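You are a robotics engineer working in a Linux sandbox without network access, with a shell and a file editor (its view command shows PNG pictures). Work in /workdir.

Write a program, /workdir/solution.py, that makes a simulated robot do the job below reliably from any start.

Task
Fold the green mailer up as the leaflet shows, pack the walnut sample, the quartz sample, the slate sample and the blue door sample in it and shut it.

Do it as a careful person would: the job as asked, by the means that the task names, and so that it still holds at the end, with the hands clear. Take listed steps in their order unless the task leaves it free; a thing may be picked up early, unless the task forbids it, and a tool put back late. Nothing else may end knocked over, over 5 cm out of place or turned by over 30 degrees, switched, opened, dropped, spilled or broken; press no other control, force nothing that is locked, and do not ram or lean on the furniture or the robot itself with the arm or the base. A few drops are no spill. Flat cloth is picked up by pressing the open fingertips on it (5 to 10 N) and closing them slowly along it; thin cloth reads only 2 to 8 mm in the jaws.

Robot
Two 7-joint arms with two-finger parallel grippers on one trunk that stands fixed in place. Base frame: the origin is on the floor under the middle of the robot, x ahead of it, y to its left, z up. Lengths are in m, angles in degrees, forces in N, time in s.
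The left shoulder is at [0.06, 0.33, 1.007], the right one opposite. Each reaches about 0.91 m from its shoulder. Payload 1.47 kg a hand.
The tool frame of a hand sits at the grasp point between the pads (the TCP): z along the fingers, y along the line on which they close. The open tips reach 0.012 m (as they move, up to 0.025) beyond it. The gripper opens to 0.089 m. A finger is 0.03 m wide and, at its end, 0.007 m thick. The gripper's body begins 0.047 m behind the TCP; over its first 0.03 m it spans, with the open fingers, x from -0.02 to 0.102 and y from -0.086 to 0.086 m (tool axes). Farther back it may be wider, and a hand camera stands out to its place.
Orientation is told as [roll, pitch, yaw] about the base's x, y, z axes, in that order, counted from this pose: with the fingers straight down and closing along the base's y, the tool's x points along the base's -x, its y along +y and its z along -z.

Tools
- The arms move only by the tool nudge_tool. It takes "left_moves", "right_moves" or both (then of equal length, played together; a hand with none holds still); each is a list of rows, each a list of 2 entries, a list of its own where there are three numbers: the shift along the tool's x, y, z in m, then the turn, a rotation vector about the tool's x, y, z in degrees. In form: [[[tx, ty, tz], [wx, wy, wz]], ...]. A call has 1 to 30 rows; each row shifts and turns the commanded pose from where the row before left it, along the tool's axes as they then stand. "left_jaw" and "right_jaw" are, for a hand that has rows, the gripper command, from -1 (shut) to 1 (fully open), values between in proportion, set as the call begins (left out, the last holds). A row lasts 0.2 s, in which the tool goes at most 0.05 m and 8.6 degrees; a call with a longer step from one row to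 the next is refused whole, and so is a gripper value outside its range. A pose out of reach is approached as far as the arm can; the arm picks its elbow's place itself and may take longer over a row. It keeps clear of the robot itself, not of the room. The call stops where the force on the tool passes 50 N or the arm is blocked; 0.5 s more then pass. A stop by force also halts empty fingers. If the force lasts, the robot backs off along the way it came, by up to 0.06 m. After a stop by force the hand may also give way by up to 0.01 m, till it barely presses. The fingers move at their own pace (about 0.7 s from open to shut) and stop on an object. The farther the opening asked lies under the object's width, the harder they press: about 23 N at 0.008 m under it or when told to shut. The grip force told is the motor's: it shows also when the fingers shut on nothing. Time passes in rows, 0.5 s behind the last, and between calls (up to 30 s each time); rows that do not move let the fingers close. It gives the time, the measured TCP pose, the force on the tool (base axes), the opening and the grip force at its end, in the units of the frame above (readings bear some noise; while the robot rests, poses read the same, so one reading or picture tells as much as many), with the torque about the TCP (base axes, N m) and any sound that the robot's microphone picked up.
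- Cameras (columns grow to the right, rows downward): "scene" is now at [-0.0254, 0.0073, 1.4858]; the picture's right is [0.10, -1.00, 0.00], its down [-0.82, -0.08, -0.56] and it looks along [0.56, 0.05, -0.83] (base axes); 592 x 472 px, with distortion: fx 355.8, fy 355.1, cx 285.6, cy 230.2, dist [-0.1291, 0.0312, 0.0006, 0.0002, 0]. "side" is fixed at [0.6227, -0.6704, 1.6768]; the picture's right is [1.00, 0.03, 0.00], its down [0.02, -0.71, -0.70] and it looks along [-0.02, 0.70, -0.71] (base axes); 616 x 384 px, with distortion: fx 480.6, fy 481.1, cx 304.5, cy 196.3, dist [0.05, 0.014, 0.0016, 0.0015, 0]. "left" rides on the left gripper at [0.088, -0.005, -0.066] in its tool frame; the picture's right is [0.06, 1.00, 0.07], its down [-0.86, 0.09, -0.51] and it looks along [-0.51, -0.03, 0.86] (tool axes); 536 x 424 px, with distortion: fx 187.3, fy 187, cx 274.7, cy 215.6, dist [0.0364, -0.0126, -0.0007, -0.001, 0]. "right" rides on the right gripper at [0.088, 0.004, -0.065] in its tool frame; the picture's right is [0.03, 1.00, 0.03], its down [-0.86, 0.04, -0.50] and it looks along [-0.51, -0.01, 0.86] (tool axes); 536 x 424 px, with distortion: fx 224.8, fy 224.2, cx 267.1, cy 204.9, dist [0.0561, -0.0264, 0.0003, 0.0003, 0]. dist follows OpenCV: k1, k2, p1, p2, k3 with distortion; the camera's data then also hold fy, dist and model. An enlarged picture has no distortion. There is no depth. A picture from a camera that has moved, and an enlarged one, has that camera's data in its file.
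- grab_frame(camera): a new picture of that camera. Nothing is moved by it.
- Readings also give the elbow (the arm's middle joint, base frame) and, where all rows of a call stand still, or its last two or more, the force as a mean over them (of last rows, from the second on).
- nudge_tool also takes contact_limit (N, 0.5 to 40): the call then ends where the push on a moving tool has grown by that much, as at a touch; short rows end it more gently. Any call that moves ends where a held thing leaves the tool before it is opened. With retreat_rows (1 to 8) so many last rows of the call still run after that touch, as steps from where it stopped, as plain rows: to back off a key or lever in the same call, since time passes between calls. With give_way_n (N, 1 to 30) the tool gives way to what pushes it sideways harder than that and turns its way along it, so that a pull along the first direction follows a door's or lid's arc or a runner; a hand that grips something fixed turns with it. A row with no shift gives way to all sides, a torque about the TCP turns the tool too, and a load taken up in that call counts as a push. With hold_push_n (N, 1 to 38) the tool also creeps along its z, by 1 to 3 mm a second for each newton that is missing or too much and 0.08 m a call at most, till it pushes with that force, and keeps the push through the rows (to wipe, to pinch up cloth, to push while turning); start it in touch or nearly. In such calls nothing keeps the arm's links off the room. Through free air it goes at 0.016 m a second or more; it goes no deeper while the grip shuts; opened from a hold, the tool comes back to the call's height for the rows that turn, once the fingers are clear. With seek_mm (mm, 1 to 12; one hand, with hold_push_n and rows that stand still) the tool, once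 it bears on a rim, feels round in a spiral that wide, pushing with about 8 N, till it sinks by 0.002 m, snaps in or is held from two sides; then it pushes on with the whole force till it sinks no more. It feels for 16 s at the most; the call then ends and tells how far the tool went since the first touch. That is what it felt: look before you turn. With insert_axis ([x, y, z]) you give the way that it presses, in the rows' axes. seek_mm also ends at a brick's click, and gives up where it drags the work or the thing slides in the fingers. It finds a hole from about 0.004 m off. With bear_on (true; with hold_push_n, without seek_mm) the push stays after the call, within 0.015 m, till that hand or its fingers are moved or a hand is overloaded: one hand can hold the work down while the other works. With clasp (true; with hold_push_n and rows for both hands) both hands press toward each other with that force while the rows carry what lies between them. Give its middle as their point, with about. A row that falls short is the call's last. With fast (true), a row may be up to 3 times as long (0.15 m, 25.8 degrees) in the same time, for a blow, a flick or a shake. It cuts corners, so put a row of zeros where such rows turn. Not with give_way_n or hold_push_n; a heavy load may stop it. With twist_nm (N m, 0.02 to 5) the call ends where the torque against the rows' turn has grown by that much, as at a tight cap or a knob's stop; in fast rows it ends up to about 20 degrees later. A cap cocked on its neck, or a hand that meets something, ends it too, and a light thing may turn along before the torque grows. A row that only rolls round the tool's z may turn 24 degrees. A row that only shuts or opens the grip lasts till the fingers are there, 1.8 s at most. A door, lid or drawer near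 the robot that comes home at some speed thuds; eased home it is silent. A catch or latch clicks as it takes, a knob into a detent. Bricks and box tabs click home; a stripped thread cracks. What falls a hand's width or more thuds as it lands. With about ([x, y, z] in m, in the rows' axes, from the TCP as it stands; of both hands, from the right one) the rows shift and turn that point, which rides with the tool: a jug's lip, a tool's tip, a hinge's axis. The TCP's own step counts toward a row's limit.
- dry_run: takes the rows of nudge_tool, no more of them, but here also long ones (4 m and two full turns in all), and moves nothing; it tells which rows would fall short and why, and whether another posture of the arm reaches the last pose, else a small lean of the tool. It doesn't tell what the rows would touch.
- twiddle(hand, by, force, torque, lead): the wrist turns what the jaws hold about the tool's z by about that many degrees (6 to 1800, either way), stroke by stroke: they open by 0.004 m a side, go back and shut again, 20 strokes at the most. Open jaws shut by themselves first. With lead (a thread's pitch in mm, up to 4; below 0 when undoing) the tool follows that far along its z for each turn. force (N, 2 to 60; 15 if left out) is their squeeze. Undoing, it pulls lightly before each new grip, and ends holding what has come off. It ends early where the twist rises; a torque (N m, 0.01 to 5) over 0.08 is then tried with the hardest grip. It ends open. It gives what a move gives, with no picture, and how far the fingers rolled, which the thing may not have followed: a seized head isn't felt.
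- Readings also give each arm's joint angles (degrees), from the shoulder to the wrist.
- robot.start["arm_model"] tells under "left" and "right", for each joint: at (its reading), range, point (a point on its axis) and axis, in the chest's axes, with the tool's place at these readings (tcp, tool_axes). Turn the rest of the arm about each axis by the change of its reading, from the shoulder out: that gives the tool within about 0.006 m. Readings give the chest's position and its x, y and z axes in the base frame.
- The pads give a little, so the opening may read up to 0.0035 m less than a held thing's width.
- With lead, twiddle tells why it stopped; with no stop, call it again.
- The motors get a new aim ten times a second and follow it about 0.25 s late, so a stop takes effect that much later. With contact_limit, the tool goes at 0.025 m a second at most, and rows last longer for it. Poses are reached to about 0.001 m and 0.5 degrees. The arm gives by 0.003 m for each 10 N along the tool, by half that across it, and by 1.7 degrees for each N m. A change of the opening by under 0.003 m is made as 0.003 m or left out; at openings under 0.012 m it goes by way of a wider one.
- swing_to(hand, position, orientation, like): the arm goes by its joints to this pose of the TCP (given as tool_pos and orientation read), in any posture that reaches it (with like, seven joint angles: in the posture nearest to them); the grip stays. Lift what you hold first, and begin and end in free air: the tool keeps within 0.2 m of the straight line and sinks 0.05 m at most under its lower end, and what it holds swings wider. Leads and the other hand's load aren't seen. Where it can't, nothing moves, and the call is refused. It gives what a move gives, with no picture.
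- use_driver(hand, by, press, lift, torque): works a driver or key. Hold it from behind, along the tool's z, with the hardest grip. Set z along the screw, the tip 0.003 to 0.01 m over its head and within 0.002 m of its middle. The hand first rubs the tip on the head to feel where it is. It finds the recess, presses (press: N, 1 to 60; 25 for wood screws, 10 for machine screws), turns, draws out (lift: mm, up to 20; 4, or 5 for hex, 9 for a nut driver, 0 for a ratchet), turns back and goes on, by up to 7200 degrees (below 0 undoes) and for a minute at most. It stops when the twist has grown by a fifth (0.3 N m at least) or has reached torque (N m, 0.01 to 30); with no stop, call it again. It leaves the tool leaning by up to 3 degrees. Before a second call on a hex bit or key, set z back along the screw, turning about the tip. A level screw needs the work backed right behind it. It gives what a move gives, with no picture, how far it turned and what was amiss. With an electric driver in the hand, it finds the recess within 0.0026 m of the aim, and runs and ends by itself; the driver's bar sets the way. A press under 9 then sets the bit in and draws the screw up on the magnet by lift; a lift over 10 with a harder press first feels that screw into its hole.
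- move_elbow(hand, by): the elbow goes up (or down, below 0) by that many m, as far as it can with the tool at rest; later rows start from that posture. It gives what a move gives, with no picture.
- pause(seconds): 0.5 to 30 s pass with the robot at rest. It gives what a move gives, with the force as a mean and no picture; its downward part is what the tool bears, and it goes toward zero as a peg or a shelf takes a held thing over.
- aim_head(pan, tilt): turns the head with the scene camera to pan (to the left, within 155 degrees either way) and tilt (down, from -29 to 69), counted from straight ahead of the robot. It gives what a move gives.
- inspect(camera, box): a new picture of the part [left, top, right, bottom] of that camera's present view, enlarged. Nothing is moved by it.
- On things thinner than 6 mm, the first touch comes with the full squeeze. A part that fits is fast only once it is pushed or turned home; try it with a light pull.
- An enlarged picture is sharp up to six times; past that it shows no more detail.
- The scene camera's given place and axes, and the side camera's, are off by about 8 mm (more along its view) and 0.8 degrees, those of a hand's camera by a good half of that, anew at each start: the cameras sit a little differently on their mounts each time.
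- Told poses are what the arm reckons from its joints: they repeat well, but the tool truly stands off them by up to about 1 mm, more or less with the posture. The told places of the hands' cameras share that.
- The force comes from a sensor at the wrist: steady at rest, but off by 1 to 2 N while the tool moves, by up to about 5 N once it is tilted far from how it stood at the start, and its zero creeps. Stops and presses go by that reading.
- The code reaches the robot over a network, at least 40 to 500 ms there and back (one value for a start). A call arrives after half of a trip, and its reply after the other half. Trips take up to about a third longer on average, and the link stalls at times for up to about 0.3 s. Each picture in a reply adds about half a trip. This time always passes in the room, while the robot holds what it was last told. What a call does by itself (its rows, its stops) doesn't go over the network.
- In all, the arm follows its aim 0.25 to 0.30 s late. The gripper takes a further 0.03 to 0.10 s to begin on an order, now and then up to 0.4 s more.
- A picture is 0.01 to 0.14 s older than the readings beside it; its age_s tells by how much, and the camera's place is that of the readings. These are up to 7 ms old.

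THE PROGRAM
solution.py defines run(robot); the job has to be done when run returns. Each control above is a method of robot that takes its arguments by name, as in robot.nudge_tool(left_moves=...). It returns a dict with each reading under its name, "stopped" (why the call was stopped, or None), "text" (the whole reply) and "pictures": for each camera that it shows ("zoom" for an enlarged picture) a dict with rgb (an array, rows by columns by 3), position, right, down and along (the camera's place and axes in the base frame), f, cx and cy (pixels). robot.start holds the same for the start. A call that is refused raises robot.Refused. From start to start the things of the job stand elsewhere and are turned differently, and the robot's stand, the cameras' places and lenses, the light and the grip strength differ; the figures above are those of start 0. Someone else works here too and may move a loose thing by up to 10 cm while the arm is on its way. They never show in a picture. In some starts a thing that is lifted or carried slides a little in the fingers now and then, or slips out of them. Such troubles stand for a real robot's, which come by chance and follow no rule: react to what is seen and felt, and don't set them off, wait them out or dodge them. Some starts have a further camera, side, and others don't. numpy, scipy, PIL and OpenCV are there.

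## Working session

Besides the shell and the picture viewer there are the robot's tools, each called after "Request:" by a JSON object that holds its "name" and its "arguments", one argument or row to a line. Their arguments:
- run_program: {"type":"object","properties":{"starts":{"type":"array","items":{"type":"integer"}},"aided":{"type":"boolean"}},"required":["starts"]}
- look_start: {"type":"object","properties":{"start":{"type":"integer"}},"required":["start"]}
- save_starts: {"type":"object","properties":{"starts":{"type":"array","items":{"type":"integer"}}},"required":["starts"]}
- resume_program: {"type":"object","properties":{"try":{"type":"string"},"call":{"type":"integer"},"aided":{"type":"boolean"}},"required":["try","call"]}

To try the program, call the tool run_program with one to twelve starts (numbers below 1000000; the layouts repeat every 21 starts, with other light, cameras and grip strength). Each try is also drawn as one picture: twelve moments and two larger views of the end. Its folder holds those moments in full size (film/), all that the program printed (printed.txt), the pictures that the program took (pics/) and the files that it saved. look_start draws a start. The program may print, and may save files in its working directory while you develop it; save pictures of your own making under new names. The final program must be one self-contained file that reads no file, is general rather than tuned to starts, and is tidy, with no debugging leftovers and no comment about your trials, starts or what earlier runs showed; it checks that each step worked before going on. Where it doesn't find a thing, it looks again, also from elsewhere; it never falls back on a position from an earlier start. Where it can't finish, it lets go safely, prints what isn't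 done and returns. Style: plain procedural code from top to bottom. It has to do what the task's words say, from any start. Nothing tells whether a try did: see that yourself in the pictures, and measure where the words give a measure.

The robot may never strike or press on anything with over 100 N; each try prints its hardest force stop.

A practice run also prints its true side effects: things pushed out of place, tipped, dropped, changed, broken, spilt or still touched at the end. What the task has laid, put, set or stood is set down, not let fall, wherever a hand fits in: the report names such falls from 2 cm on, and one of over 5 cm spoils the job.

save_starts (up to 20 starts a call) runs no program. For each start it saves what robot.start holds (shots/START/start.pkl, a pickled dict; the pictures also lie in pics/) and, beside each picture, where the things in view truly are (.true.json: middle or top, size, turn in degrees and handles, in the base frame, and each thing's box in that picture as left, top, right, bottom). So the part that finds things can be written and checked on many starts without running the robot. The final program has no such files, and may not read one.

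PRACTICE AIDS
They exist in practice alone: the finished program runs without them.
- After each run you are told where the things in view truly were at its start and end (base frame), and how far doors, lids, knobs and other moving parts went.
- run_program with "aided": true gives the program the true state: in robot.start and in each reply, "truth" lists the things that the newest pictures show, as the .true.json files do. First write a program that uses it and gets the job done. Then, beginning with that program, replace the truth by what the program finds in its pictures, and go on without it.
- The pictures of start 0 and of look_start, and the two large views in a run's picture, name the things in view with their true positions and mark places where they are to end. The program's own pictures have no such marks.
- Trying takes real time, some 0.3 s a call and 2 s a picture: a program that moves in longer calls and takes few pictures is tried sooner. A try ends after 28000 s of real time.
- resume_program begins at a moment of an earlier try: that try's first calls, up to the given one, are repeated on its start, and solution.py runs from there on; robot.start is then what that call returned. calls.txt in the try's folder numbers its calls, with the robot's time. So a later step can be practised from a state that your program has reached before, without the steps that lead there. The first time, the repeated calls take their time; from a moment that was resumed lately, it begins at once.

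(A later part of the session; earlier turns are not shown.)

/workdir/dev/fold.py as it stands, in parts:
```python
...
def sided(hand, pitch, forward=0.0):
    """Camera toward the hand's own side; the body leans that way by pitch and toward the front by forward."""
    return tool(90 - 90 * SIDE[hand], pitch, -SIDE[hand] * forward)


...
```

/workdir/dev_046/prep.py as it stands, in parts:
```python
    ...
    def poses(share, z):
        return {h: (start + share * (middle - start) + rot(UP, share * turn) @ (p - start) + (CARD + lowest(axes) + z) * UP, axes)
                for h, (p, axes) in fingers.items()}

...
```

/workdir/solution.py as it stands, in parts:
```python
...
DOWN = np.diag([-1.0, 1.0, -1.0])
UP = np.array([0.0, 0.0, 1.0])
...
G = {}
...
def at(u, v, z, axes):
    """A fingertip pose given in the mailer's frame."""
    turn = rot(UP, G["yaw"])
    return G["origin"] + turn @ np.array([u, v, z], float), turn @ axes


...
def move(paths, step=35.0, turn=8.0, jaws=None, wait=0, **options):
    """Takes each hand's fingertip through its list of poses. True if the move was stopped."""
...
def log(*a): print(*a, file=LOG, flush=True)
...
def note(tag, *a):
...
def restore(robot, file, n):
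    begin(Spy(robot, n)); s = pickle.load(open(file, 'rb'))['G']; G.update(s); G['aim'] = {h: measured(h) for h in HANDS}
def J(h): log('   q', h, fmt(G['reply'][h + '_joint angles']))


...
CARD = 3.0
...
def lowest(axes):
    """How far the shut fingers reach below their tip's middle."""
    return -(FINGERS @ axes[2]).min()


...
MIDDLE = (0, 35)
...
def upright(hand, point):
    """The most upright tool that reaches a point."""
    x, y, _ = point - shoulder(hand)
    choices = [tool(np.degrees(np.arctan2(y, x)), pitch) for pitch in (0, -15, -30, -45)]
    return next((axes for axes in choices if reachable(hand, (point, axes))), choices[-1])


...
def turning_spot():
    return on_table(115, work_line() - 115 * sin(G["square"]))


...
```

Request:
{"name": "run_program", "arguments": {
  "starts": [1,2,3,13],
  "aided": true
}}

```text
start 1: the program ran to its end; ended at 543 s after 301 calls; force stops 1, the hardest at 50 N; side effects: none; picture: runs/047_start1/film.png
truly, at the start (base frame, m): green mailer middle [0.645, 0.284, 0.745], turned 23.0 degrees; walnut sample middle [0.662, -0.016, 0.751], turned -150.0 degrees; green mailer inside top [0.644, 0.288, 0.746], turned 23.0 degrees; quartz sample middle [0.433, 0.505, 0.751], turned 84.0 degrees; slate sample middle [0.681, 0.618, 0.751], turned 174.0 degrees; blue door sample middle [0.773, -0.107, 0.751], turned 28.0 degrees; green mailer left lid wing middle [0.483, 0.389, 0.745], turned to 0.0 degrees (shut 90.0, open 0.0); green mailer tuck flap middle [0.553, 0.5, 0.745], turned to -0.0 degrees (shut 90.0, open 0.0); green mailer lid middle [0.583, 0.431, 0.745], turned to -0.0 degrees (shut 90.0, open 0.0); green mailer left back ear middle [0.506, 0.311, 0.745], turned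 to 0.0 degrees (shut 90.0, open 0.0); green mailer back wall middle [0.614, 0.359, 0.745], turned to -0.0 degrees (shut 90.0, open 0.0); green mailer right lid wing middle [0.682, 0.474, 0.745], turned to 0.0 degrees (shut 90.0, open 0.0); green mailer left outer wall middle [0.528, 0.234, 0.745], turned to -0.0 degrees (shut 90.0, open 0.0); green mailer left wall top middle [0.498, 0.222, 0.745], turned to -0.0 degrees (shut 90.0, open 0.0); green mailer left inner wall middle [0.469, 0.209, 0.745], turned to -0.0 degrees (shut 90.0, open 0.0); green mailer right back ear middle [0.722, 0.403, 0.745], turned to 0.0 degrees (shut 90.0, open 0.0)
truly, at the end (base frame, m): green mailer middle [0.51, 0.024, 0.745], turned -56.0 degrees; walnut sample middle [0.621, -0.214, 0.751], turned -113.0 degrees; green mailer inside top [0.514, 0.026, 0.746], turned -56.0 degrees; quartz sample middle [0.433, 0.505, 0.751], turned 84.0 degrees; slate sample middle [0.681, 0.618, 0.751], turned 174.0 degrees; blue door sample middle [0.706, -0.198, 0.751], turned 27.0 degrees; green mailer right front ear middle [0.509, -0.118, 0.745], turned to 0.2 degrees (shut 90.0, open 0.0); green mailer right inner wall middle [0.616, -0.135, 0.745], turned to 0.0 degrees (shut 90.0, open 0.0); green mailer left lid wing middle [0.584, 0.202, 0.745], turned to 0.2 degrees (shut 90.0, open 0.0); green mailer right wall top middle [0.599, -0.109, 0.745], turned to 0.0 degrees (shut 90.0, open 0.0); green mailer left back ear middle [0.511, 0.166, 0.745], turned to 0.3 degrees (shut 90.0, open 0.0); green mailer left inner wall middle [0.404, 0.183, 0.745], turned to 0.0 degrees (shut 90.0, open 0.0); green mailer right outer wall middle [0.581, -0.082, 0.745], turned to -0.0 degrees (shut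 90.0, open 0.0); green mailer left wall top middle [0.422, 0.157, 0.745], turned to 0.2 degrees (shut 90.0, open 0.0); green mailer left outer wall middle [0.44, 0.13, 0.745], turned to 0.0 degrees (shut 90.0, open 0.0); green mailer front wall middle [0.443, -0.02, 0.745], turned to -0.0 degrees (shut 90.0, open 0.0)
truly, parts that move: green mailer left lid wing turns from 90 (shut) to 0 (open) degrees: 0 at the start, 0 to 0.2 on the way, 0.2 at the end; green mailer tuck flap turns from 90 (shut) to 0 (open) degrees: -0 at the start, -0 to 0.1 on the way, 0.1 at the end; green mailer lid turns from 90 (shut) to 0 (open) degrees: -0 at the start, -0 to 0.1 on the way, 0 at the end; green mailer left back ear turns from 90 (shut) to 0 (open) degrees: 0 at the start, 0 to 0.3 on the way, 0.3 at the end; green mailer back wall turns from 90 (shut) to 0 (open) degrees: -0 at the start, -0.1 to -0 on the way, -0 at the end; green mailer right lid wing turns from 90 (shut) to 0 (open) degrees: 0 at the start, 0 to 0.1 on the way, 0.1 at the end; green mailer left outer wall turns from 90 (shut) to 0 (open) degrees: -0 at the start, -0 to 0.1 on the way, 0 at the end; green mailer left wall top turns from 90 (shut) to 0 (open) degrees: -0 at the start, -0 to 0.2 on the way, 0.2 at the end

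start 2: the program ran to its end; ended at 1186 s after 472 calls; force stops 0; side effects: none; picture: runs/047_start2/film.png
truly, at the start (base frame, m): green mailer middle [0.56, -0.015, 0.733], turned -8.0 degrees; walnut sample middle [0.838, -0.192, 0.74], turned 51.0 degrees; green mailer inside top [0.56, -0.011, 0.735], turned -8.0 degrees; quartz sample middle [0.596, 0.378, 0.74], turned 135.0 degrees; slate sample middle [0.56, -0.297, 0.74], turned 52.0 degrees; blue door sample middle [0.524, 0.454, 0.74], turned 29.0 degrees; green mailer left front ear middle [0.432, -0.077, 0.733], turned to -0.0 degrees (shut 90.0, open 0.0); green mailer front wall middle [0.548, -0.095, 0.733], turned to 0.0 degrees (shut 90.0, open 0.0); green mailer left lid wing middle [0.475, 0.158, 0.733], turned to 0.0 degrees (shut 90.0, open 0.0); green mailer left outer wall middle [0.433, 0.003, 0.733], turned to -0.0 degrees (shut 90.0, open 0.0); green mailer left wall top middle [0.401, 0.008, 0.733], turned to -0.0 degrees (shut 90.0, open 0.0); green mailer left inner wall middle [0.37, 0.012, 0.733], turned to -0.0 degrees (shut 90.0, open 0.0); green mailer left back ear middle [0.455, 0.08, 0.733], turned to 0.0 degrees (shut 90.0, open 0.0); green mailer tuck flap middle [0.593, 0.217, 0.733], turned to -0.0 degrees (shut 90.0, open 0.0); green mailer lid middle [0.582, 0.143, 0.733], turned to -0.0 degrees (shut 90.0, open 0.0); green mailer right front ear middle [0.665, -0.11, 0.733], turned to -0.0 degrees (shut 90.0, open 0.0)
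truly, at the end (base frame, m): green mailer middle [0.534, 0.018, 0.733], turned -92.0 degrees; walnut sample middle [0.514, -0.017, 0.743], turned -92.0 degrees; green mailer inside top [0.538, 0.018, 0.735], turned -92.0 degrees; quartz sample middle [0.563, 0.052, 0.743], turned -92.0 degrees; blue door sample middle [0.515, 0.054, 0.743], turned -92.0 degrees
truly, parts that move: green mailer left front ear turns from 90 (shut) to 0 (open) degrees: -0 at the start, -28.9 to 145.5 on the way, 89.4 at the end; green mailer front wall turns from 90 (shut) to 0 (open) degrees: 0 at the start, -2.4 to 147.3 on the way, 89.3 at the end; green mailer left lid wing turns from 90 (shut) to 0 (open) degrees: 0 at the start, 0 to 150.4 on the way, 88.9 at the end; green mailer left outer wall turns from 90 (shut) to 0 (open) degrees: -0 at the start, -0 to 90.5 on the way, 89.5 at the end; green mailer left wall top turns from 90 (shut) to 0 (open) degrees: -0 at the start, -0 to 99.1 on the way, 94 at the end; green mailer left inner wall turns from 90 (shut) to 0 (open) degrees: -0 at the start, -0 to 109.4 on the way, 85.3 at the end; green mailer left back ear turns from 90 (shut) to 0 (open) degrees: 0 at the start, -17.5 to 142.9 on the way, 89.5 at the end; green mailer tuck flap turns from 90 (shut) to 0 (open) degrees: -0 at the start, -1.9 to 117.7 on the way, 88 at the end

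start 3: the program ran to its end; ended at 56 s after 33 calls; force stops 0; side effects: none; picture: runs/047_start3/film.png
truly, at the start (base frame, m): green mailer middle [0.6, -0.101, 0.746], turned -63.0 degrees; walnut sample middle [0.882, 0.095, 0.752], turned 22.0 degrees; green mailer inside top [0.604, -0.1, 0.747], turned -63.0 degrees; quartz sample middle [0.753, 0.177, 0.752], turned -92.0 degrees; slate sample middle [0.443, -0.364, 0.752], turned -12.0 degrees; blue door sample middle [0.452, -0.493, 0.752], turned 38.0 degrees; green mailer right front ear middle [0.583, -0.242, 0.746], turned to -0.0 degrees (shut 90.0, open 0.0); green mailer left inner wall middle [0.514, 0.069, 0.746], turned to -0.0 degrees (shut 90.0, open 0.0); green mailer right inner wall middle [0.687, -0.272, 0.746], turned to -0.0 degrees (shut 90.0, open 0.0); green mailer right wall top middle [0.673, -0.244, 0.746], turned to -0.0 degrees (shut 90.0, open 0.0); green mailer left wall top middle [0.528, 0.041, 0.746], turned to -0.0 degrees (shut 90.0, open 0.0); green mailer right outer wall middle [0.658, -0.215, 0.746], turned to -0.0 degrees (shut 90.0, open 0.0); green mailer left outer wall middle [0.543, 0.012, 0.746], turned to -0.0 degrees (shut 90.0, open 0.0); green mailer left front ear middle [0.477, -0.033, 0.746], turned to -0.0 degrees (shut 90.0, open 0.0); green mailer front wall middle [0.529, -0.138, 0.746], turned to 0.0 degrees (shut 90.0, open 0.0); green mailer left back ear middle [0.618, 0.039, 0.746], turned to 0.0 degrees (shut 90.0, open 0.0)
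truly, at the end (base frame, m): green mailer middle [0.601, -0.101, 0.746], turned -63.0 degrees; walnut sample middle [0.882, 0.095, 0.752], turned 22.0 degrees; green mailer inside top [0.604, -0.1, 0.747], turned -63.0 degrees; quartz sample middle [0.726, 0.242, 0.752], turned -53.0 degrees; slate sample middle [0.443, -0.364, 0.752], turned -12.0 degrees; blue door sample middle [0.452, -0.493, 0.752], turned 38.0 degrees
truly, parts that move: green mailer right front ear turns from 90 (shut) to 0 (open) degrees: -0 at the start, -0 to -0 on the way, 0 at the end; green mailer left inner wall turns from 90 (shut) to 0 (open) degrees: -0 at the start, -0 to -0 on the way, -0 at the end; green mailer right inner wall turns from 90 (shut) to 0 (open) degrees: -0 at the start, -0 to -0 on the way, -0 at the end; green mailer right wall top turns from 90 (shut) to 0 (open) degrees: -0 at the start, -0 to -0 on the way, -0 at the end; green mailer left wall top turns from 90 (shut) to 0 (open) degrees: -0 at the start, -0 to -0 on the way, -0 at the end; green mailer right outer wall turns from 90 (shut) to 0 (open) degrees: -0 at the start, -0 to -0 on the way, 0 at the end; green mailer left outer wall turns from 90 (shut) to 0 (open) degrees: -0 at the start, -0 to -0 on the way, 0 at the end; green mailer left front ear turns from 90 (shut) to 0 (open) degrees: -0 at the start, -0 to -0 on the way, 0 at the end

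start 13: the program ran to its end; ended at 26 s after 18 calls; force stops 0; side effects: none; picture: runs/047_start13/film.png
truly, at the start (base frame, m): green mailer middle [0.575, 0.228, 0.736], turned 98.0 degrees; walnut sample middle [0.755, -0.049, 0.743], turned 48.0 degrees; green mailer inside top [0.571, 0.228, 0.738], turned 98.0 degrees; quartz sample middle [0.577, 0.503, 0.743], turned 12.0 degrees; slate sample middle [0.45, 0.521, 0.743], turned -23.0 degrees; blue door sample middle [0.827, 0.033, 0.743], turned 110.0 degrees; green mailer left lid wing middle [0.432, 0.099, 0.736], turned to 0.0 degrees (shut 90.0, open 0.0); green mailer left back ear middle [0.513, 0.101, 0.736], turned to 0.0 degrees (shut 90.0, open 0.0); green mailer left inner wall middle [0.602, 0.039, 0.736], turned to -0.0 degrees (shut 90.0, open 0.0); green mailer left wall top middle [0.597, 0.07, 0.736], turned to -0.0 degrees (shut 90.0, open 0.0); green mailer left outer wall middle [0.593, 0.102, 0.736], turned to -0.0 degrees (shut 90.0, open 0.0); green mailer right back ear middle [0.48, 0.333, 0.736], turned to 0.0 degrees (shut 90.0, open 0.0); green mailer right inner wall middle [0.547, 0.418, 0.736], turned to -0.0 degrees (shut 90.0, open 0.0); green mailer lid middle [0.417, 0.206, 0.736], turned to -0.0 degrees (shut 90.0, open 0.0); green mailer right wall top middle [0.552, 0.387, 0.736], turned to -0.0 degrees (shut 90.0, open 0.0); green mailer right outer wall middle [0.556, 0.355, 0.736], turned to -0.0 degrees (shut 90.0, open 0.0)
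truly, at the end (base frame, m): green mailer middle [0.575, 0.228, 0.736], turned 98.0 degrees; walnut sample middle [0.755, -0.049, 0.743], turned 48.0 degrees; green mailer inside top [0.571, 0.228, 0.738], turned 98.0 degrees; quartz sample middle [0.577, 0.503, 0.743], turned 12.0 degrees; slate sample middle [0.45, 0.521, 0.743], turned -23.0 degrees; blue door sample middle [0.827, 0.033, 0.743], turned 110.0 degrees; green mailer right lid wing middle [0.402, 0.312, 0.736], turned to 0.0 degrees (shut 90.0, open 0.0); green mailer right inner wall middle [0.548, 0.417, 0.736], turned to -0.0 degrees (shut 90.0, open 0.0); green mailer right back ear middle [0.48, 0.333, 0.736], turned to 0.0 degrees (shut 90.0, open 0.0); green mailer right wall top middle [0.552, 0.386, 0.736], turned to -0.0 degrees (shut 90.0, open 0.0); green mailer right outer wall middle [0.557, 0.354, 0.736], turned to 0.0 degrees (shut 90.0, open 0.0); green mailer lid middle [0.417, 0.205, 0.736], turned to 0.0 degrees (shut 90.0, open 0.0); green mailer tuck flap middle [0.343, 0.195, 0.736], turned to -0.0 degrees (shut 90.0, open 0.0); green mailer right front ear middle [0.637, 0.356, 0.736], turned to 0.0 degrees (shut 90.0, open 0.0); green mailer back wall middle [0.495, 0.217, 0.736], turned to -0.0 degrees (shut 90.0, open 0.0)
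truly, parts that move: green mailer left lid wing turns from 90 (shut) to 0 (open) degrees: 0 at the start, 0 to 0 on the way, 0 at the end; green mailer left back ear turns from 90 (shut) to 0 (open) degrees: 0 at the start, 0 to 0 on the way, 0 at the end; green mailer left inner wall turns from 90 (shut) to 0 (open) degrees: -0 at the start, -0 to -0 on the way, -0 at the end; green mailer left wall top turns from 90 (shut) to 0 (open) degrees: -0 at the start, -0 to -0 on the way, -0 at the end; green mailer left outer wall turns from 90 (shut) to 0 (open) degrees: -0 at the start, -0 to -0 on the way, 0 at the end; green mailer right back ear turns from 90 (shut) to 0 (open) degrees: 0 at the start, 0 to 0 on the way, 0 at the end; green mailer right inner wall turns from 90 (shut) to 0 (open) degrees: -0 at the start, -0 to -0 on the way, -0 at the end; green mailer lid turns from 90 (shut) to 0 (open) degrees: -0 at the start, -0 to -0 on the way, 0 at the end
```

```bash
cd /workdir; ./sm 047
```

```text
##### 047_start1
park park park park park park park park park park 
   [185 nudge_tool] stopped in row 13 (left hand): the force on the tool passed its limit at 50 N (the readings are from after the stop)
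   [206 nudge_tool] right hand out of reach, approached as far as the arm can: row 1 (row 1: the arm is stretched; short by 0.002 m and 8.0 degrees)
 rbwall@211 
   File "solution.py", line 1041, in start_back
   File "solution.py", line 971, in bring_to_edge
   <run_path>.Unfinished: the blank doesn't come to the table's edge
##### 047_start13
File "solution.py", line 727, in survey
   File "solution.py", line 659, in locate
   <run_path>.Unfinished: the mailer can't be made out
##### 047_start2
park park rbwall@73 
   [127 nudge_tool] right hand out of reach, approached as far as the arm can: row 23 (row 23: joint 3, 7 at its end (1 is at the shoulder); short by 0.027 m and 0.0 degrees)
   [128 nudge_tool] right hand out of reach, approached as far as the arm can: row 4 (row 4: joint 3, 7 at its end (1 is at the shoulder); short by 0.005 m and 1.0 degrees)
   HINDERED the blank wasn't felt
 rbwall@142 ffwall@160 mmotabl@175 fbwall@184 flears@200 frears@216 lrside@232 click llside@256 click psamp@277 park ftuck@403 flwing@419 frwing@431 slid@443 
   [460 nudge_tool] stopped in row 1 (left hand): the held thing left the tool
   #470 later l -210.4,-4.3,100.3 e -0.0,-0.2,0.3 F 0.6,0.7,-0.2 w88.8 Lwg=89 lid=92 T=88 |0.2,-1.7,0.0,0.3
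   DONE 1186.2
##### 047_start3
park 
   File "solution.py", line 911, in clear_table
   File "solution.py", line 891, in put_aside
   <run_path>.Unfinished: a sample is out of reach
```

```bash
cd /workdir && ./lg 047_start13 . 160 | head -9; ./lg 047_start3 . 160 | head -16 | tail -12; ./lg 047_start1 . 160 | grep -v "sample scene" | grep -v "^  *[A-Za-z~]" | cut -c1-130
```

```text
runs/047_start13
#5 locate 0.88 563,231,754 98.2 |-4.1,-11.8,-19.3,0.1
#10 locate 0.51 580,233,735 98.0 |-3.8,5.2,-0.4,0.1
#12 locate 0.51 580,233,735 98.0 |-3.8,5.1,-0.4,0.1
#15 locate 0.52 578,230,735 97.9 |-1.0,3.3,-0.4,0.2
#18 locate 0.46 582,245,735 99.1 |-15.9,10.0,-0.4,-1.0
Traceback (most recent call last):
  File "solution.py", line 1493, in run
    survey()
#12 sample scene 0.84 457,-497 36.0 b -5,4 2
#13 sample scene 0.85 450,-369 -12.0 s -7,5 0
#14 sample scene 0.81 899,89 21.0 w -17,6 1
#15 sample scene 0.72 768,174 87.0 q -15,3 1
#15 park 768,174,744 -7 left 357 -15 60 726,242,744 397.0
#19 sample left 0.78 754,181 87.0 q -1,-4 1
#30 sample scene 0.84 457,-497 36.0 b -5,4 2
#31 sample scene 0.85 450,-369 -12.0 s -7,5 0
#32 sample scene 0.81 899,89 21.0 w -17,6 1
#33 sample scene 0.65 743,239 -54.0 q -17,3 1
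Traceback (most recent call last):
  File "solution.py", line 1494, in run
runs/047_start1
#5 locate 0.97 633,298,738 23.2 |5.4,-17.3,5.6,-0.0
#10 locate 0.88 630,295,743 23.2 |10.0,-16.0,0.4,0.1
#10 table edge 420 12.5 ends -472,828 leaf 0.25 508,94 -8
#15 park 748,-90,743 4 right 27 -15 40 729,-190,743 27.0
#19 sample right 0.86 781,-104 27.0 b -8,-3 1
#33 park 698,-176,743 -25 right 27 0 40 714,-193,743 27.0
#36 sample right 0.86 730,-191 27.0 b -8,-4 0
#50 park 683,-179,743 -25 right 27 0 40 714,-193,743 27.0
#53 sample right 0.87 715,-194 27.0 b -8,-4 0
#67 park 683,-179,743 -25 right 27 0 40 714,-193,743 27.0
#70 sample right 0.87 715,-194 27.0 b -9,-4 0
#84 park 682,-180,743 -25 right 27 0 40 714,-193,743 27.0
#87 sample right 0.85 714,-195 27.0 b -8,-4 0
#101 park 683,-179,743 -25 right 27 0 40 714,-193,743 27.0
#104 sample right 0.85 715,-194 27.0 b -9,-4 0
#118 park 682,-180,743 -25 right 27 0 40 714,-193,743 27.0
#121 sample right 0.86 714,-195 27.0 b -8,-3 0
#135 park 683,-179,743 -25 right 27 0 40 714,-193,743 27.0
#138 sample right 0.87 715,-194 27.0 b -9,-4 0
#152 park 683,-179,743 -25 right 27 0 40 714,-193,743 27.0
#155 sample right 0.86 715,-194 27.0 b -9,-4 0
#169 park 683,-179,743 -25 right 27 0 40 714,-193,743 27.0
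#172 sample right 0.86 715,-194 27.0 b -9,-4 0
#182 locate 0.88 630,295,743 23.2 |10.0,-15.9,0.4,0.1
   [185 nudge_tool] stopped in row 13 (left hand): the force on the tool passed its limit at 50 N (the readings are from after the
#187 locate 0.07 531,52,743 22.4 |81.2,24.3,0.4,9.1
#189 locate 0.73 582,117,743 31.4 |6.8,-18.0,0.4,0.1
#194 locate 0.71 565,65,743 35.8 |5.0,-18.9,0.4,0.2
   [206 nudge_tool] right hand out of reach, approached as far as the arm can: row 1 (row 1: the arm is stretched; short by 0.002 
#211 calibrate 0.92 edge 431 12.5 |0.3,0.3,0.4,0.2 3.9,-3.7,-1.4,0.6,0.7,-0.2 -1.7,-2.9,5.4,-0.4,0.3,0.1 0.9,5.9,7.3,-0.5,-0.3,0.1
== raise the back wall 211 378.7
#216 locate 0.16 514,10,742 -21.2 |73.8,36.6,1.0,40.2
#218 locate 1.00 595,17,742 18.7 |0.7,0.4,1.0,0.3
#223 locate 0.13 509,31,742 -37.8 |84.3,37.6,1.1,43.3
#225 locate 1.00 598,8,742 5.2 |0.4,0.5,1.1,0.2
#230 locate 0.14 512,49,742 -51.3 |84.4,38.3,1.1,43.1
#232 locate 0.99 594,7,742 -8.2 |0.1,0.4,1.1,0.1
#237 locate 0.11 499,25,743 -67.2 |44.1,47.2,1.0,45.3
#239 locate 0.99 560,3,743 -22.1 |0.2,0.5,1.0,0.2
#244 locate 0.10 494,39,743 -78.0 |42.0,49.0,0.7,45.9
#246 locate 0.99 550,8,743 -32.3 |0.4,0.7,0.7,0.2
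#251 locate 0.13 494,54,743 -71.1 |53.9,31.0,0.9,32.3
#253 locate 0.96 541,13,743 -38.9 |0.2,0.6,0.9,0.2
#258 locate 0.13 490,66,743 -76.8 |57.7,29.1,0.9,33.2
#260 locate 0.96 532,16,743 -43.9 |-0.2,0.6,0.9,0.3
#265 locate 0.12 485,69,743 -81.2 |55.1,30.2,0.8,32.5
#267 locate 0.94 523,18,743 -48.8 |-0.1,0.6,0.8,0.2
#272 locate 0.15 476,69,743 -84.2 |52.0,38.7,0.6,33.5
#274 locate 0.95 520,20,743 -50.9 |-0.2,0.7,0.6,0.2
#279 locate 0.08 485,36,743 -71.6 |22.7,25.6,0.6,18.9
#281 locate 0.95 516,22,743 -52.9 |-0.1,0.4,0.6,0.1
#286 locate 0.92 511,23,743 -55.2 |0.1,0.5,0.5,0.2
#291 locate 0.91 511,23,743 -56.0 |-0.2,0.6,0.6,0.2
#296 locate 0.92 510,24,743 -56.2 |0.2,0.5,0.5,0.1
#301 locate 0.92 510,24,743 -56.6 |-0.0,0.7,0.6,0.3
Traceback (most recent call last):
<run_path>.Unfinished: the blank doesn't come to the table's edge
```

```bash
cd /workdir && ./lg 047_start2 "raise the" 190 "fold the front"; tail -4 runs/047_start2/log.txt
```

```text
runs/047_start2
== raise the back wall 73 159.0
#78 locate 0.08 458,-0,731 -67.0 |40.7,44.3,0.2,44.6
#80 locate 0.98 516,-20,731 -22.3 |-1.4,-0.9,0.2,-0.1
#85 locate 0.09 438,16,731 -83.0 |40.6,45.1,0.2,45.1
#87 locate 1.00 489,-18,731 -38.0 |-1.0,-1.5,0.2,0.1
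#92 locate 0.12 431,39,731 -83.6 |54.1,34.5,0.0,33.5
#94 locate 0.97 473,-10,731 -50.2 |-0.7,-1.7,0.0,0.1
#99 locate 0.14 424,51,731 -92.5 |53.5,35.6,0.3,33.5
#101 locate 0.94 459,-4,731 -59.1 |-0.7,-1.9,0.3,0.1
#106 locate 0.94 444,3,731 -67.7 |-0.2,-1.9,0.1,0.1
#111 locate 0.90 431,8,731 -75.9 |0.1,-2.1,0.1,0.2
#116 locate 0.93 424,12,732 -81.2 |0.5,-1.8,-0.0,0.0
#121 locate 0.94 419,14,732 -84.4 |0.7,-1.9,-0.1,0.2
#126 locate 0.94 417,15,731 -86.2 |0.6,-1.8,0.0,0.1
   [127 nudge_tool] right hand out of reach, approached as far as the arm can: row 23 (row 23: joint 3, 7 at its end (1 is at the shoulder); short by 0.027 m and 0.0 degrees)
   [128 nudge_tool] right hand out of reach, approached as far as the arm can: row 4 (row 4: joint 3, 7 at its end (1 is at the shoulder); short by 0.005 m and 1.0 degrees)
#128 seesaw l -142.8,217.4,64.2 e -17.8,-12.6,47.0 F 0.4,0.8,0.3 r 59.7,-88.8,65.8 e 49.7,-0.8,76.2 F 0.2,-0.1,-0.1 |0.7,-2.0,0.0,0.3
   q left -38,49,40,104,44,50,-127
   q right -125,6,174,155,-45,21,175
#129 in l -82.2,217.8,63.7 e -18.2,-12.2,46.5 F 0.1,1.0,0.0 r 59.7,-88.9,65.8 e 49.7,-0.9,76.2 F 0.1,-0.0,-0.1 |0.6,-1.9,0.0,0.3
#130 up l -81.6,217.2,64.4 e -17.6,-12.8,47.2 F 0.3,0.9,0.1 r 59.9,-92.1,84.1 e 49.9,-0.1,76.3 F 0.2,0.2,-0.1 |0.6,-1.9,0.0,0.3
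#132 over l -81.5,217.2,64.4 e -17.5,-12.8,47.2 F 0.2,0.9,0.4 r 24.0,-8.8,86.5 e 49.0,-0.8,74.7 F 0.2,0.1,-0.1 |0.6,-1.9,0.0,0.2
HINDERED the blank wasn't felt
#142 locate 0.94 417,15,731 -86.2 B:0 |0.5,-1.7,0.0,0.2
== raise the back wall 142 306.7
#144 seesaw l -124.7,229.9,17.4 e 0.3,-0.1,0.2 F 0.4,1.1,0.2 r 10.3,-87.9,-9.9 e 0.3,0.1,0.5 F 0.2,-0.5,1.6 F=-2 |0.6,-5.5,18.0,-0.5 tilt 20
   q left 13,51,-22,95,85,79,-143
   q right -56,-35,126,146,51,9,113
#145 in l -63.6,229.8,17.1 e 0.4,-0.2,-0.1 F 1.0,0.7,-0.3 r 10.0,-87.7,-10.8 e -0.0,0.3,-0.4 F -0.4,0.3,1.8 F=-2 |0.6,-6.0,19.0,-0.5 tilt 21
#146 up l -63.4,230.1,17.3 e 0.6,0.1,0.1 F 0.9,0.7,-0.5 r 10.6,-91.8,7.0 e 0.6,0.2,-0.8 F 0.1,0.4,-0.2 |2.4,-8.6,7.0,0.5 tilt 9
#148 over l -63.5,230.1,17.4 e 0.5,0.1,0.2 F 0.9,0.8,-0.2 r -24.4,-7.6,11.2 e 0.6,0.4,-0.6 F 0.1,0.3,0.1 |3.1,-8.6,7.0,0.5 tilt 8
#154 hold r -24.5,-7.1,3.5 e -3.3,4.6,10.7 F 0.2,2.1,20.1 B=9 lid=6 |3.2,-7.7,0.0,0.6
   q right -69,-41,127,132,49,15,108
#156 B l -64.1,32.2,180.4 e -0.1,0.1,-0.5 F 0.7,1.9,0.3 r -24.5,-7.1,3.4 e -3.3,4.6,10.6 F 0.7,1.5,22.2 B=92 lid=9 T=3 |3.2,-7.7,0.0,0.7
   q left 28,-2,-20,143,78,62,-135
#160 locate 0.99 410,10,731 -85.8 B:47 |0.4,-1.7,0.0,0.2
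== fold the front wall 160 352.6
#468 locate 0.96 536,18,731 -92.1 Lwg=89 lid=92 T=88 |0.2,-1.7,0.0,0.3
#469 locate 1.00 536,18,731 -92.1 lid:105 Lwg=89 lid=92 T=88 |0.2,-1.7,0.0,0.3
#470 later l -210.4,-4.3,100.3 e -0.0,-0.2,0.3 F 0.6,0.7,-0.2 w88.8 Lwg=89 lid=92 T=88 |0.2,-1.7,0.0,0.3
DONE 1186.2
```

```bash
cd /workdir
cat dev/x3.py | head -24; grep -n "cage" dev/x2.py | head; sed -n '183,187p' runs/047_start1/calls.txt; ls runs/047_start1/film; grep -h "cage" runs/019*/log.txt runs/020*/log.txt | cut -c1-200 | head
```

```text
def run(robot):
    init(robot,17); Z=G['origin'][2]
    def cage(z): return {'left':at(-150,-72,z,tool(90)),'right':at(150,72,z,tool(90))}
    move(cage(8)); move(cage(-2.5),step=4,wait=1); rep('cage','left','right')
    G['yaw']=-90; G['origin']=np.array([450+45,30,Z])
    move(cage(-2.5),step=12,wait=1); rep('cage','left','right')
    move(cage(70)); trueframe()
    H=tool(180,30); O=tool(0,15,-50)
    move({'left':[at(15,16,60,H)],'right':[at(60,-140,60,O)]})
    hold('left',15,16,H,22); rep('hold','left'); trueframe()
    def F(a,gap=0): return against('front',{'front':a},30,-51.4-np.interp(a,[0,60],[54,44]),tool(0,15,np.interp(a,[45,130],[-50,-10])),gap)
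    p=local(F(0)[0]); log(p)
    move({'right':[at(30,p[1]-35,30,O),at(30,p[1]-25,p[2],O)]}); move({'right':F(0,2)},step=10); rep('under','right')
    for A in ((0,10,20,30),(45,60,75,90),(105,120,135),(142,150)):
        move({'right':[F(a) for a in A]},step=10,wait=1); rep('F%d'%A[-1],'right','left')
    for i in range(2):
        move({'right':shifted('right',[0,0,-4])},wait=1); rep('down','right')
    pause(4)
    move({'right':[F(a) for a in (135,110,90,70)]+[at(60,-110,90,tool(0,15,-20))]},step=15); rep('rel','right')
    let_go('left'); trueframe()
    H=tool(0,30); O=tool(180,20,4)
    move({'left':[at(-20,20,90,tool(180,30)),at(-45,272,60,O)],'right':[at(60,-60,110,H),at(-20,15,90,H)]})
    hold('right',-20,15,H); rep('hold','right','left'); trueframe(); log(G['reply']['left_joint angles'])
    z=lowest(O)
183 323.4 s nudge_tool
184 325.2 s nudge_tool
185 328.4 s nudge_tool
186 332.0 s nudge_tool
187 332.2 s inspect
00_0s.png
01_36s.png
02_65s.png
03_105s.png
04_140s.png
05_182s.png
06_246s.png
07_325s.png
08_407s.png
09_456s.png
10_491s.png
11_543s.png
#19 cage l -150.0,-71.0,-0.1 e -0.0,1.0,2.4 F -1.8,-1.1,5.0 r 149.8,72.0,0.0 e -0.2,-0.0,2.5 F 1.1,-2.5,5.5 |0,0,-0
#20 cage l -149.7,-71.2,0.1 e 0.3,0.8,2.6 F 3.1,-0.0,5.1 r 149.9,73.8,-0.1 e -0.1,1.8,2.4 F 1.4,2.9,5.1 |0,7,-1
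```

```bash
cd /workdir && ./rs && cat >> solution.py <<'E'
def run(robot):
    restore(robot,'/workdir/runs/047_start1/0182_locate.pkl',184)
    start, spot = at(*MIDDLE, 0, DOWN)[0], turning_spot(); axes=upright('left',start); log(start,spot,axes[:,2])
    G['aim']['left']=(start+(CARD+lowest(axes)-5)*UP,axes); p0=G['aim']['left'][0]
    note('a','left'); J('left')
    for k in (0,3,6,9):
        s=move({'left':[(p0+1.08*(spot-start)*(k+i+1)/12,axes) for i in range(3)]}); note('d','left'); J('left'); log(G['reply']['left_elbow'])
        if s: break
E
```

```text
(no output)
```

Request:
{"name": "resume_program", "arguments": {
  "try": "047_start1",
  "call": 184,
  "aided": true
}}

```text
start 1: the program ran to its end; ended at 331 s after 4 calls; force stops 0; side effects: sample mailer is still touched; sample mailer left side is still touched; picture: runs/048_start1/film.png
truly, at the start (base frame, m): green mailer middle [0.645, 0.284, 0.745], turned 23.0 degrees; walnut sample middle [0.662, -0.016, 0.751], turned -150.0 degrees; green mailer inside top [0.644, 0.288, 0.746], turned 23.0 degrees; quartz sample middle [0.433, 0.505, 0.751], turned 84.0 degrees; slate sample middle [0.681, 0.618, 0.751], turned 174.0 degrees; blue door sample middle [0.773, -0.107, 0.751], turned 28.0 degrees; green mailer left lid wing middle [0.483, 0.389, 0.745], turned to 0.0 degrees (shut 90.0, open 0.0); green mailer tuck flap middle [0.553, 0.5, 0.745], turned to -0.0 degrees (shut 90.0, open 0.0); green mailer lid middle [0.583, 0.431, 0.745], turned to -0.0 degrees (shut 90.0, open 0.0); green mailer left back ear middle [0.506, 0.311, 0.745], turned to 0.0 degrees (shut 90.0, open 0.0); green mailer back wall middle [0.614, 0.359, 0.745], turned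 to -0.0 degrees (shut 90.0, open 0.0); green mailer right lid wing middle [0.682, 0.474, 0.745], turned to 0.0 degrees (shut 90.0, open 0.0); green mailer left outer wall middle [0.528, 0.234, 0.745], turned to -0.0 degrees (shut 90.0, open 0.0); green mailer left wall top middle [0.498, 0.222, 0.745], turned to -0.0 degrees (shut 90.0, open 0.0); green mailer left inner wall middle [0.469, 0.209, 0.745], turned to -0.0 degrees (shut 90.0, open 0.0); green mailer right back ear middle [0.722, 0.403, 0.745], turned to 0.0 degrees (shut 90.0, open 0.0)
truly, at the end (base frame, m): green mailer middle [0.593, 0.091, 0.745], turned 30.0 degrees; walnut sample middle [0.662, -0.019, 0.751], turned -150.0 degrees; green mailer inside top [0.591, 0.094, 0.746], turned 30.0 degrees; quartz sample middle [0.433, 0.505, 0.751], turned 84.0 degrees; slate sample middle [0.681, 0.618, 0.751], turned 174.0 degrees; blue door sample middle [0.706, -0.198, 0.751], turned 27.0 degrees; green mailer left outer wall middle [0.483, 0.026, 0.745], turned to -0.0 degrees (shut 90.0, open 0.0); green mailer left front ear middle [0.532, -0.037, 0.745], turned to 0.1 degrees (shut 90.0, open 0.0); green mailer left wall top middle [0.455, 0.01, 0.745], turned to 0.2 degrees (shut 90.0, open 0.0); green mailer left inner wall middle [0.428, -0.006, 0.745], turned to 0.1 degrees (shut 90.0, open 0.0); green mailer left back ear middle [0.452, 0.099, 0.745], turned to 0.1 degrees (shut 90.0, open 0.0); green mailer front wall middle [0.634, 0.021, 0.745], turned to 0.1 degrees (shut 90.0, open 0.0); green mailer back wall middle [0.552, 0.16, 0.745], turned to -0.0 degrees (shut 90.0, open 0.0); green mailer left lid wing middle [0.419, 0.173, 0.745], turned to 0.1 degrees (shut 90.0, open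 0.0); green mailer lid middle [0.512, 0.228, 0.745], turned to 0.0 degrees (shut 90.0, open 0.0); green mailer right front ear middle [0.734, 0.082, 0.745], turned to 0.2 degrees (shut 90.0, open 0.0)
truly, parts that move: green mailer left lid wing turns from 90 (shut) to 0 (open) degrees: 0 at the start, 0 to 0.1 on the way, 0.1 at the end; green mailer tuck flap turns from 90 (shut) to 0 (open) degrees: -0 at the start, -0 to -0 on the way, -0 at the end; green mailer lid turns from 90 (shut) to 0 (open) degrees: -0 at the start, -0 to -0 on the way, 0 at the end; green mailer left back ear turns from 90 (shut) to 0 (open) degrees: 0 at the start, 0 to 0.1 on the way, 0.1 at the end; green mailer back wall turns from 90 (shut) to 0 (open) degrees: -0 at the start, -0 to -0 on the way, -0 at the end; green mailer right lid wing turns from 90 (shut) to 0 (open) degrees: 0 at the start, 0 to 0 on the way, 0 at the end; green mailer left outer wall turns from 90 (shut) to 0 (open) degrees: -0 at the start, -0 to -0 on the way, -0 at the end; green mailer left wall top turns from 90 (shut) to 0 (open) degrees: -0 at the start, -0 to 0.2 on the way, 0.2 at the end
```

```bash
cd /workdir && ./lg 048_start1
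```

```text
runs/048_start1
[616.3 327.4 743.1] [527.3  49.4 743.1] [ 0.  0. -1.]
#184 a l -0.2,35.6,3.1 e -0.2,0.6,5.1 F -3.1,0.8,9.0 |10.2,-16.2,0.4,-0.1
   q left -12,32,13,108,-11,41,7
#185 d l -49.5,-23.2,2.9 e 2.1,1.4,4.9 F 2.6,1.6,7.2 |-17.2,-52.9,0.4,2.2
   q left -5,30,14,112,-11,39,16
[0.251, 0.3342, 1.2359]
#186 d l -101.5,-83.8,3.0 e 1.6,0.3,5.0 F 1.8,1.9,9.0 |-50.1,-95.0,0.4,4.8
   q left 1,29,16,114,-13,38,25
[0.247, 0.3121, 1.238]
#187 d l -153.9,-142.7,3.0 e 0.9,1.1,5.0 F 1.8,3.2,9.7 |-84.1,-135.5,0.4,7.0
   q left 9,30,17,113,-14,39,34
[0.2449, 0.2861, 1.2359]
#188 d l -205.5,-202.4,3.1 e 0.9,0.9,5.1 F 1.7,4.4,11.8 |-114.6,-173.6,0.4,7.1
   q left 17,32,17,109,-15,41,43
[0.2461, 0.2559, 1.228]
```

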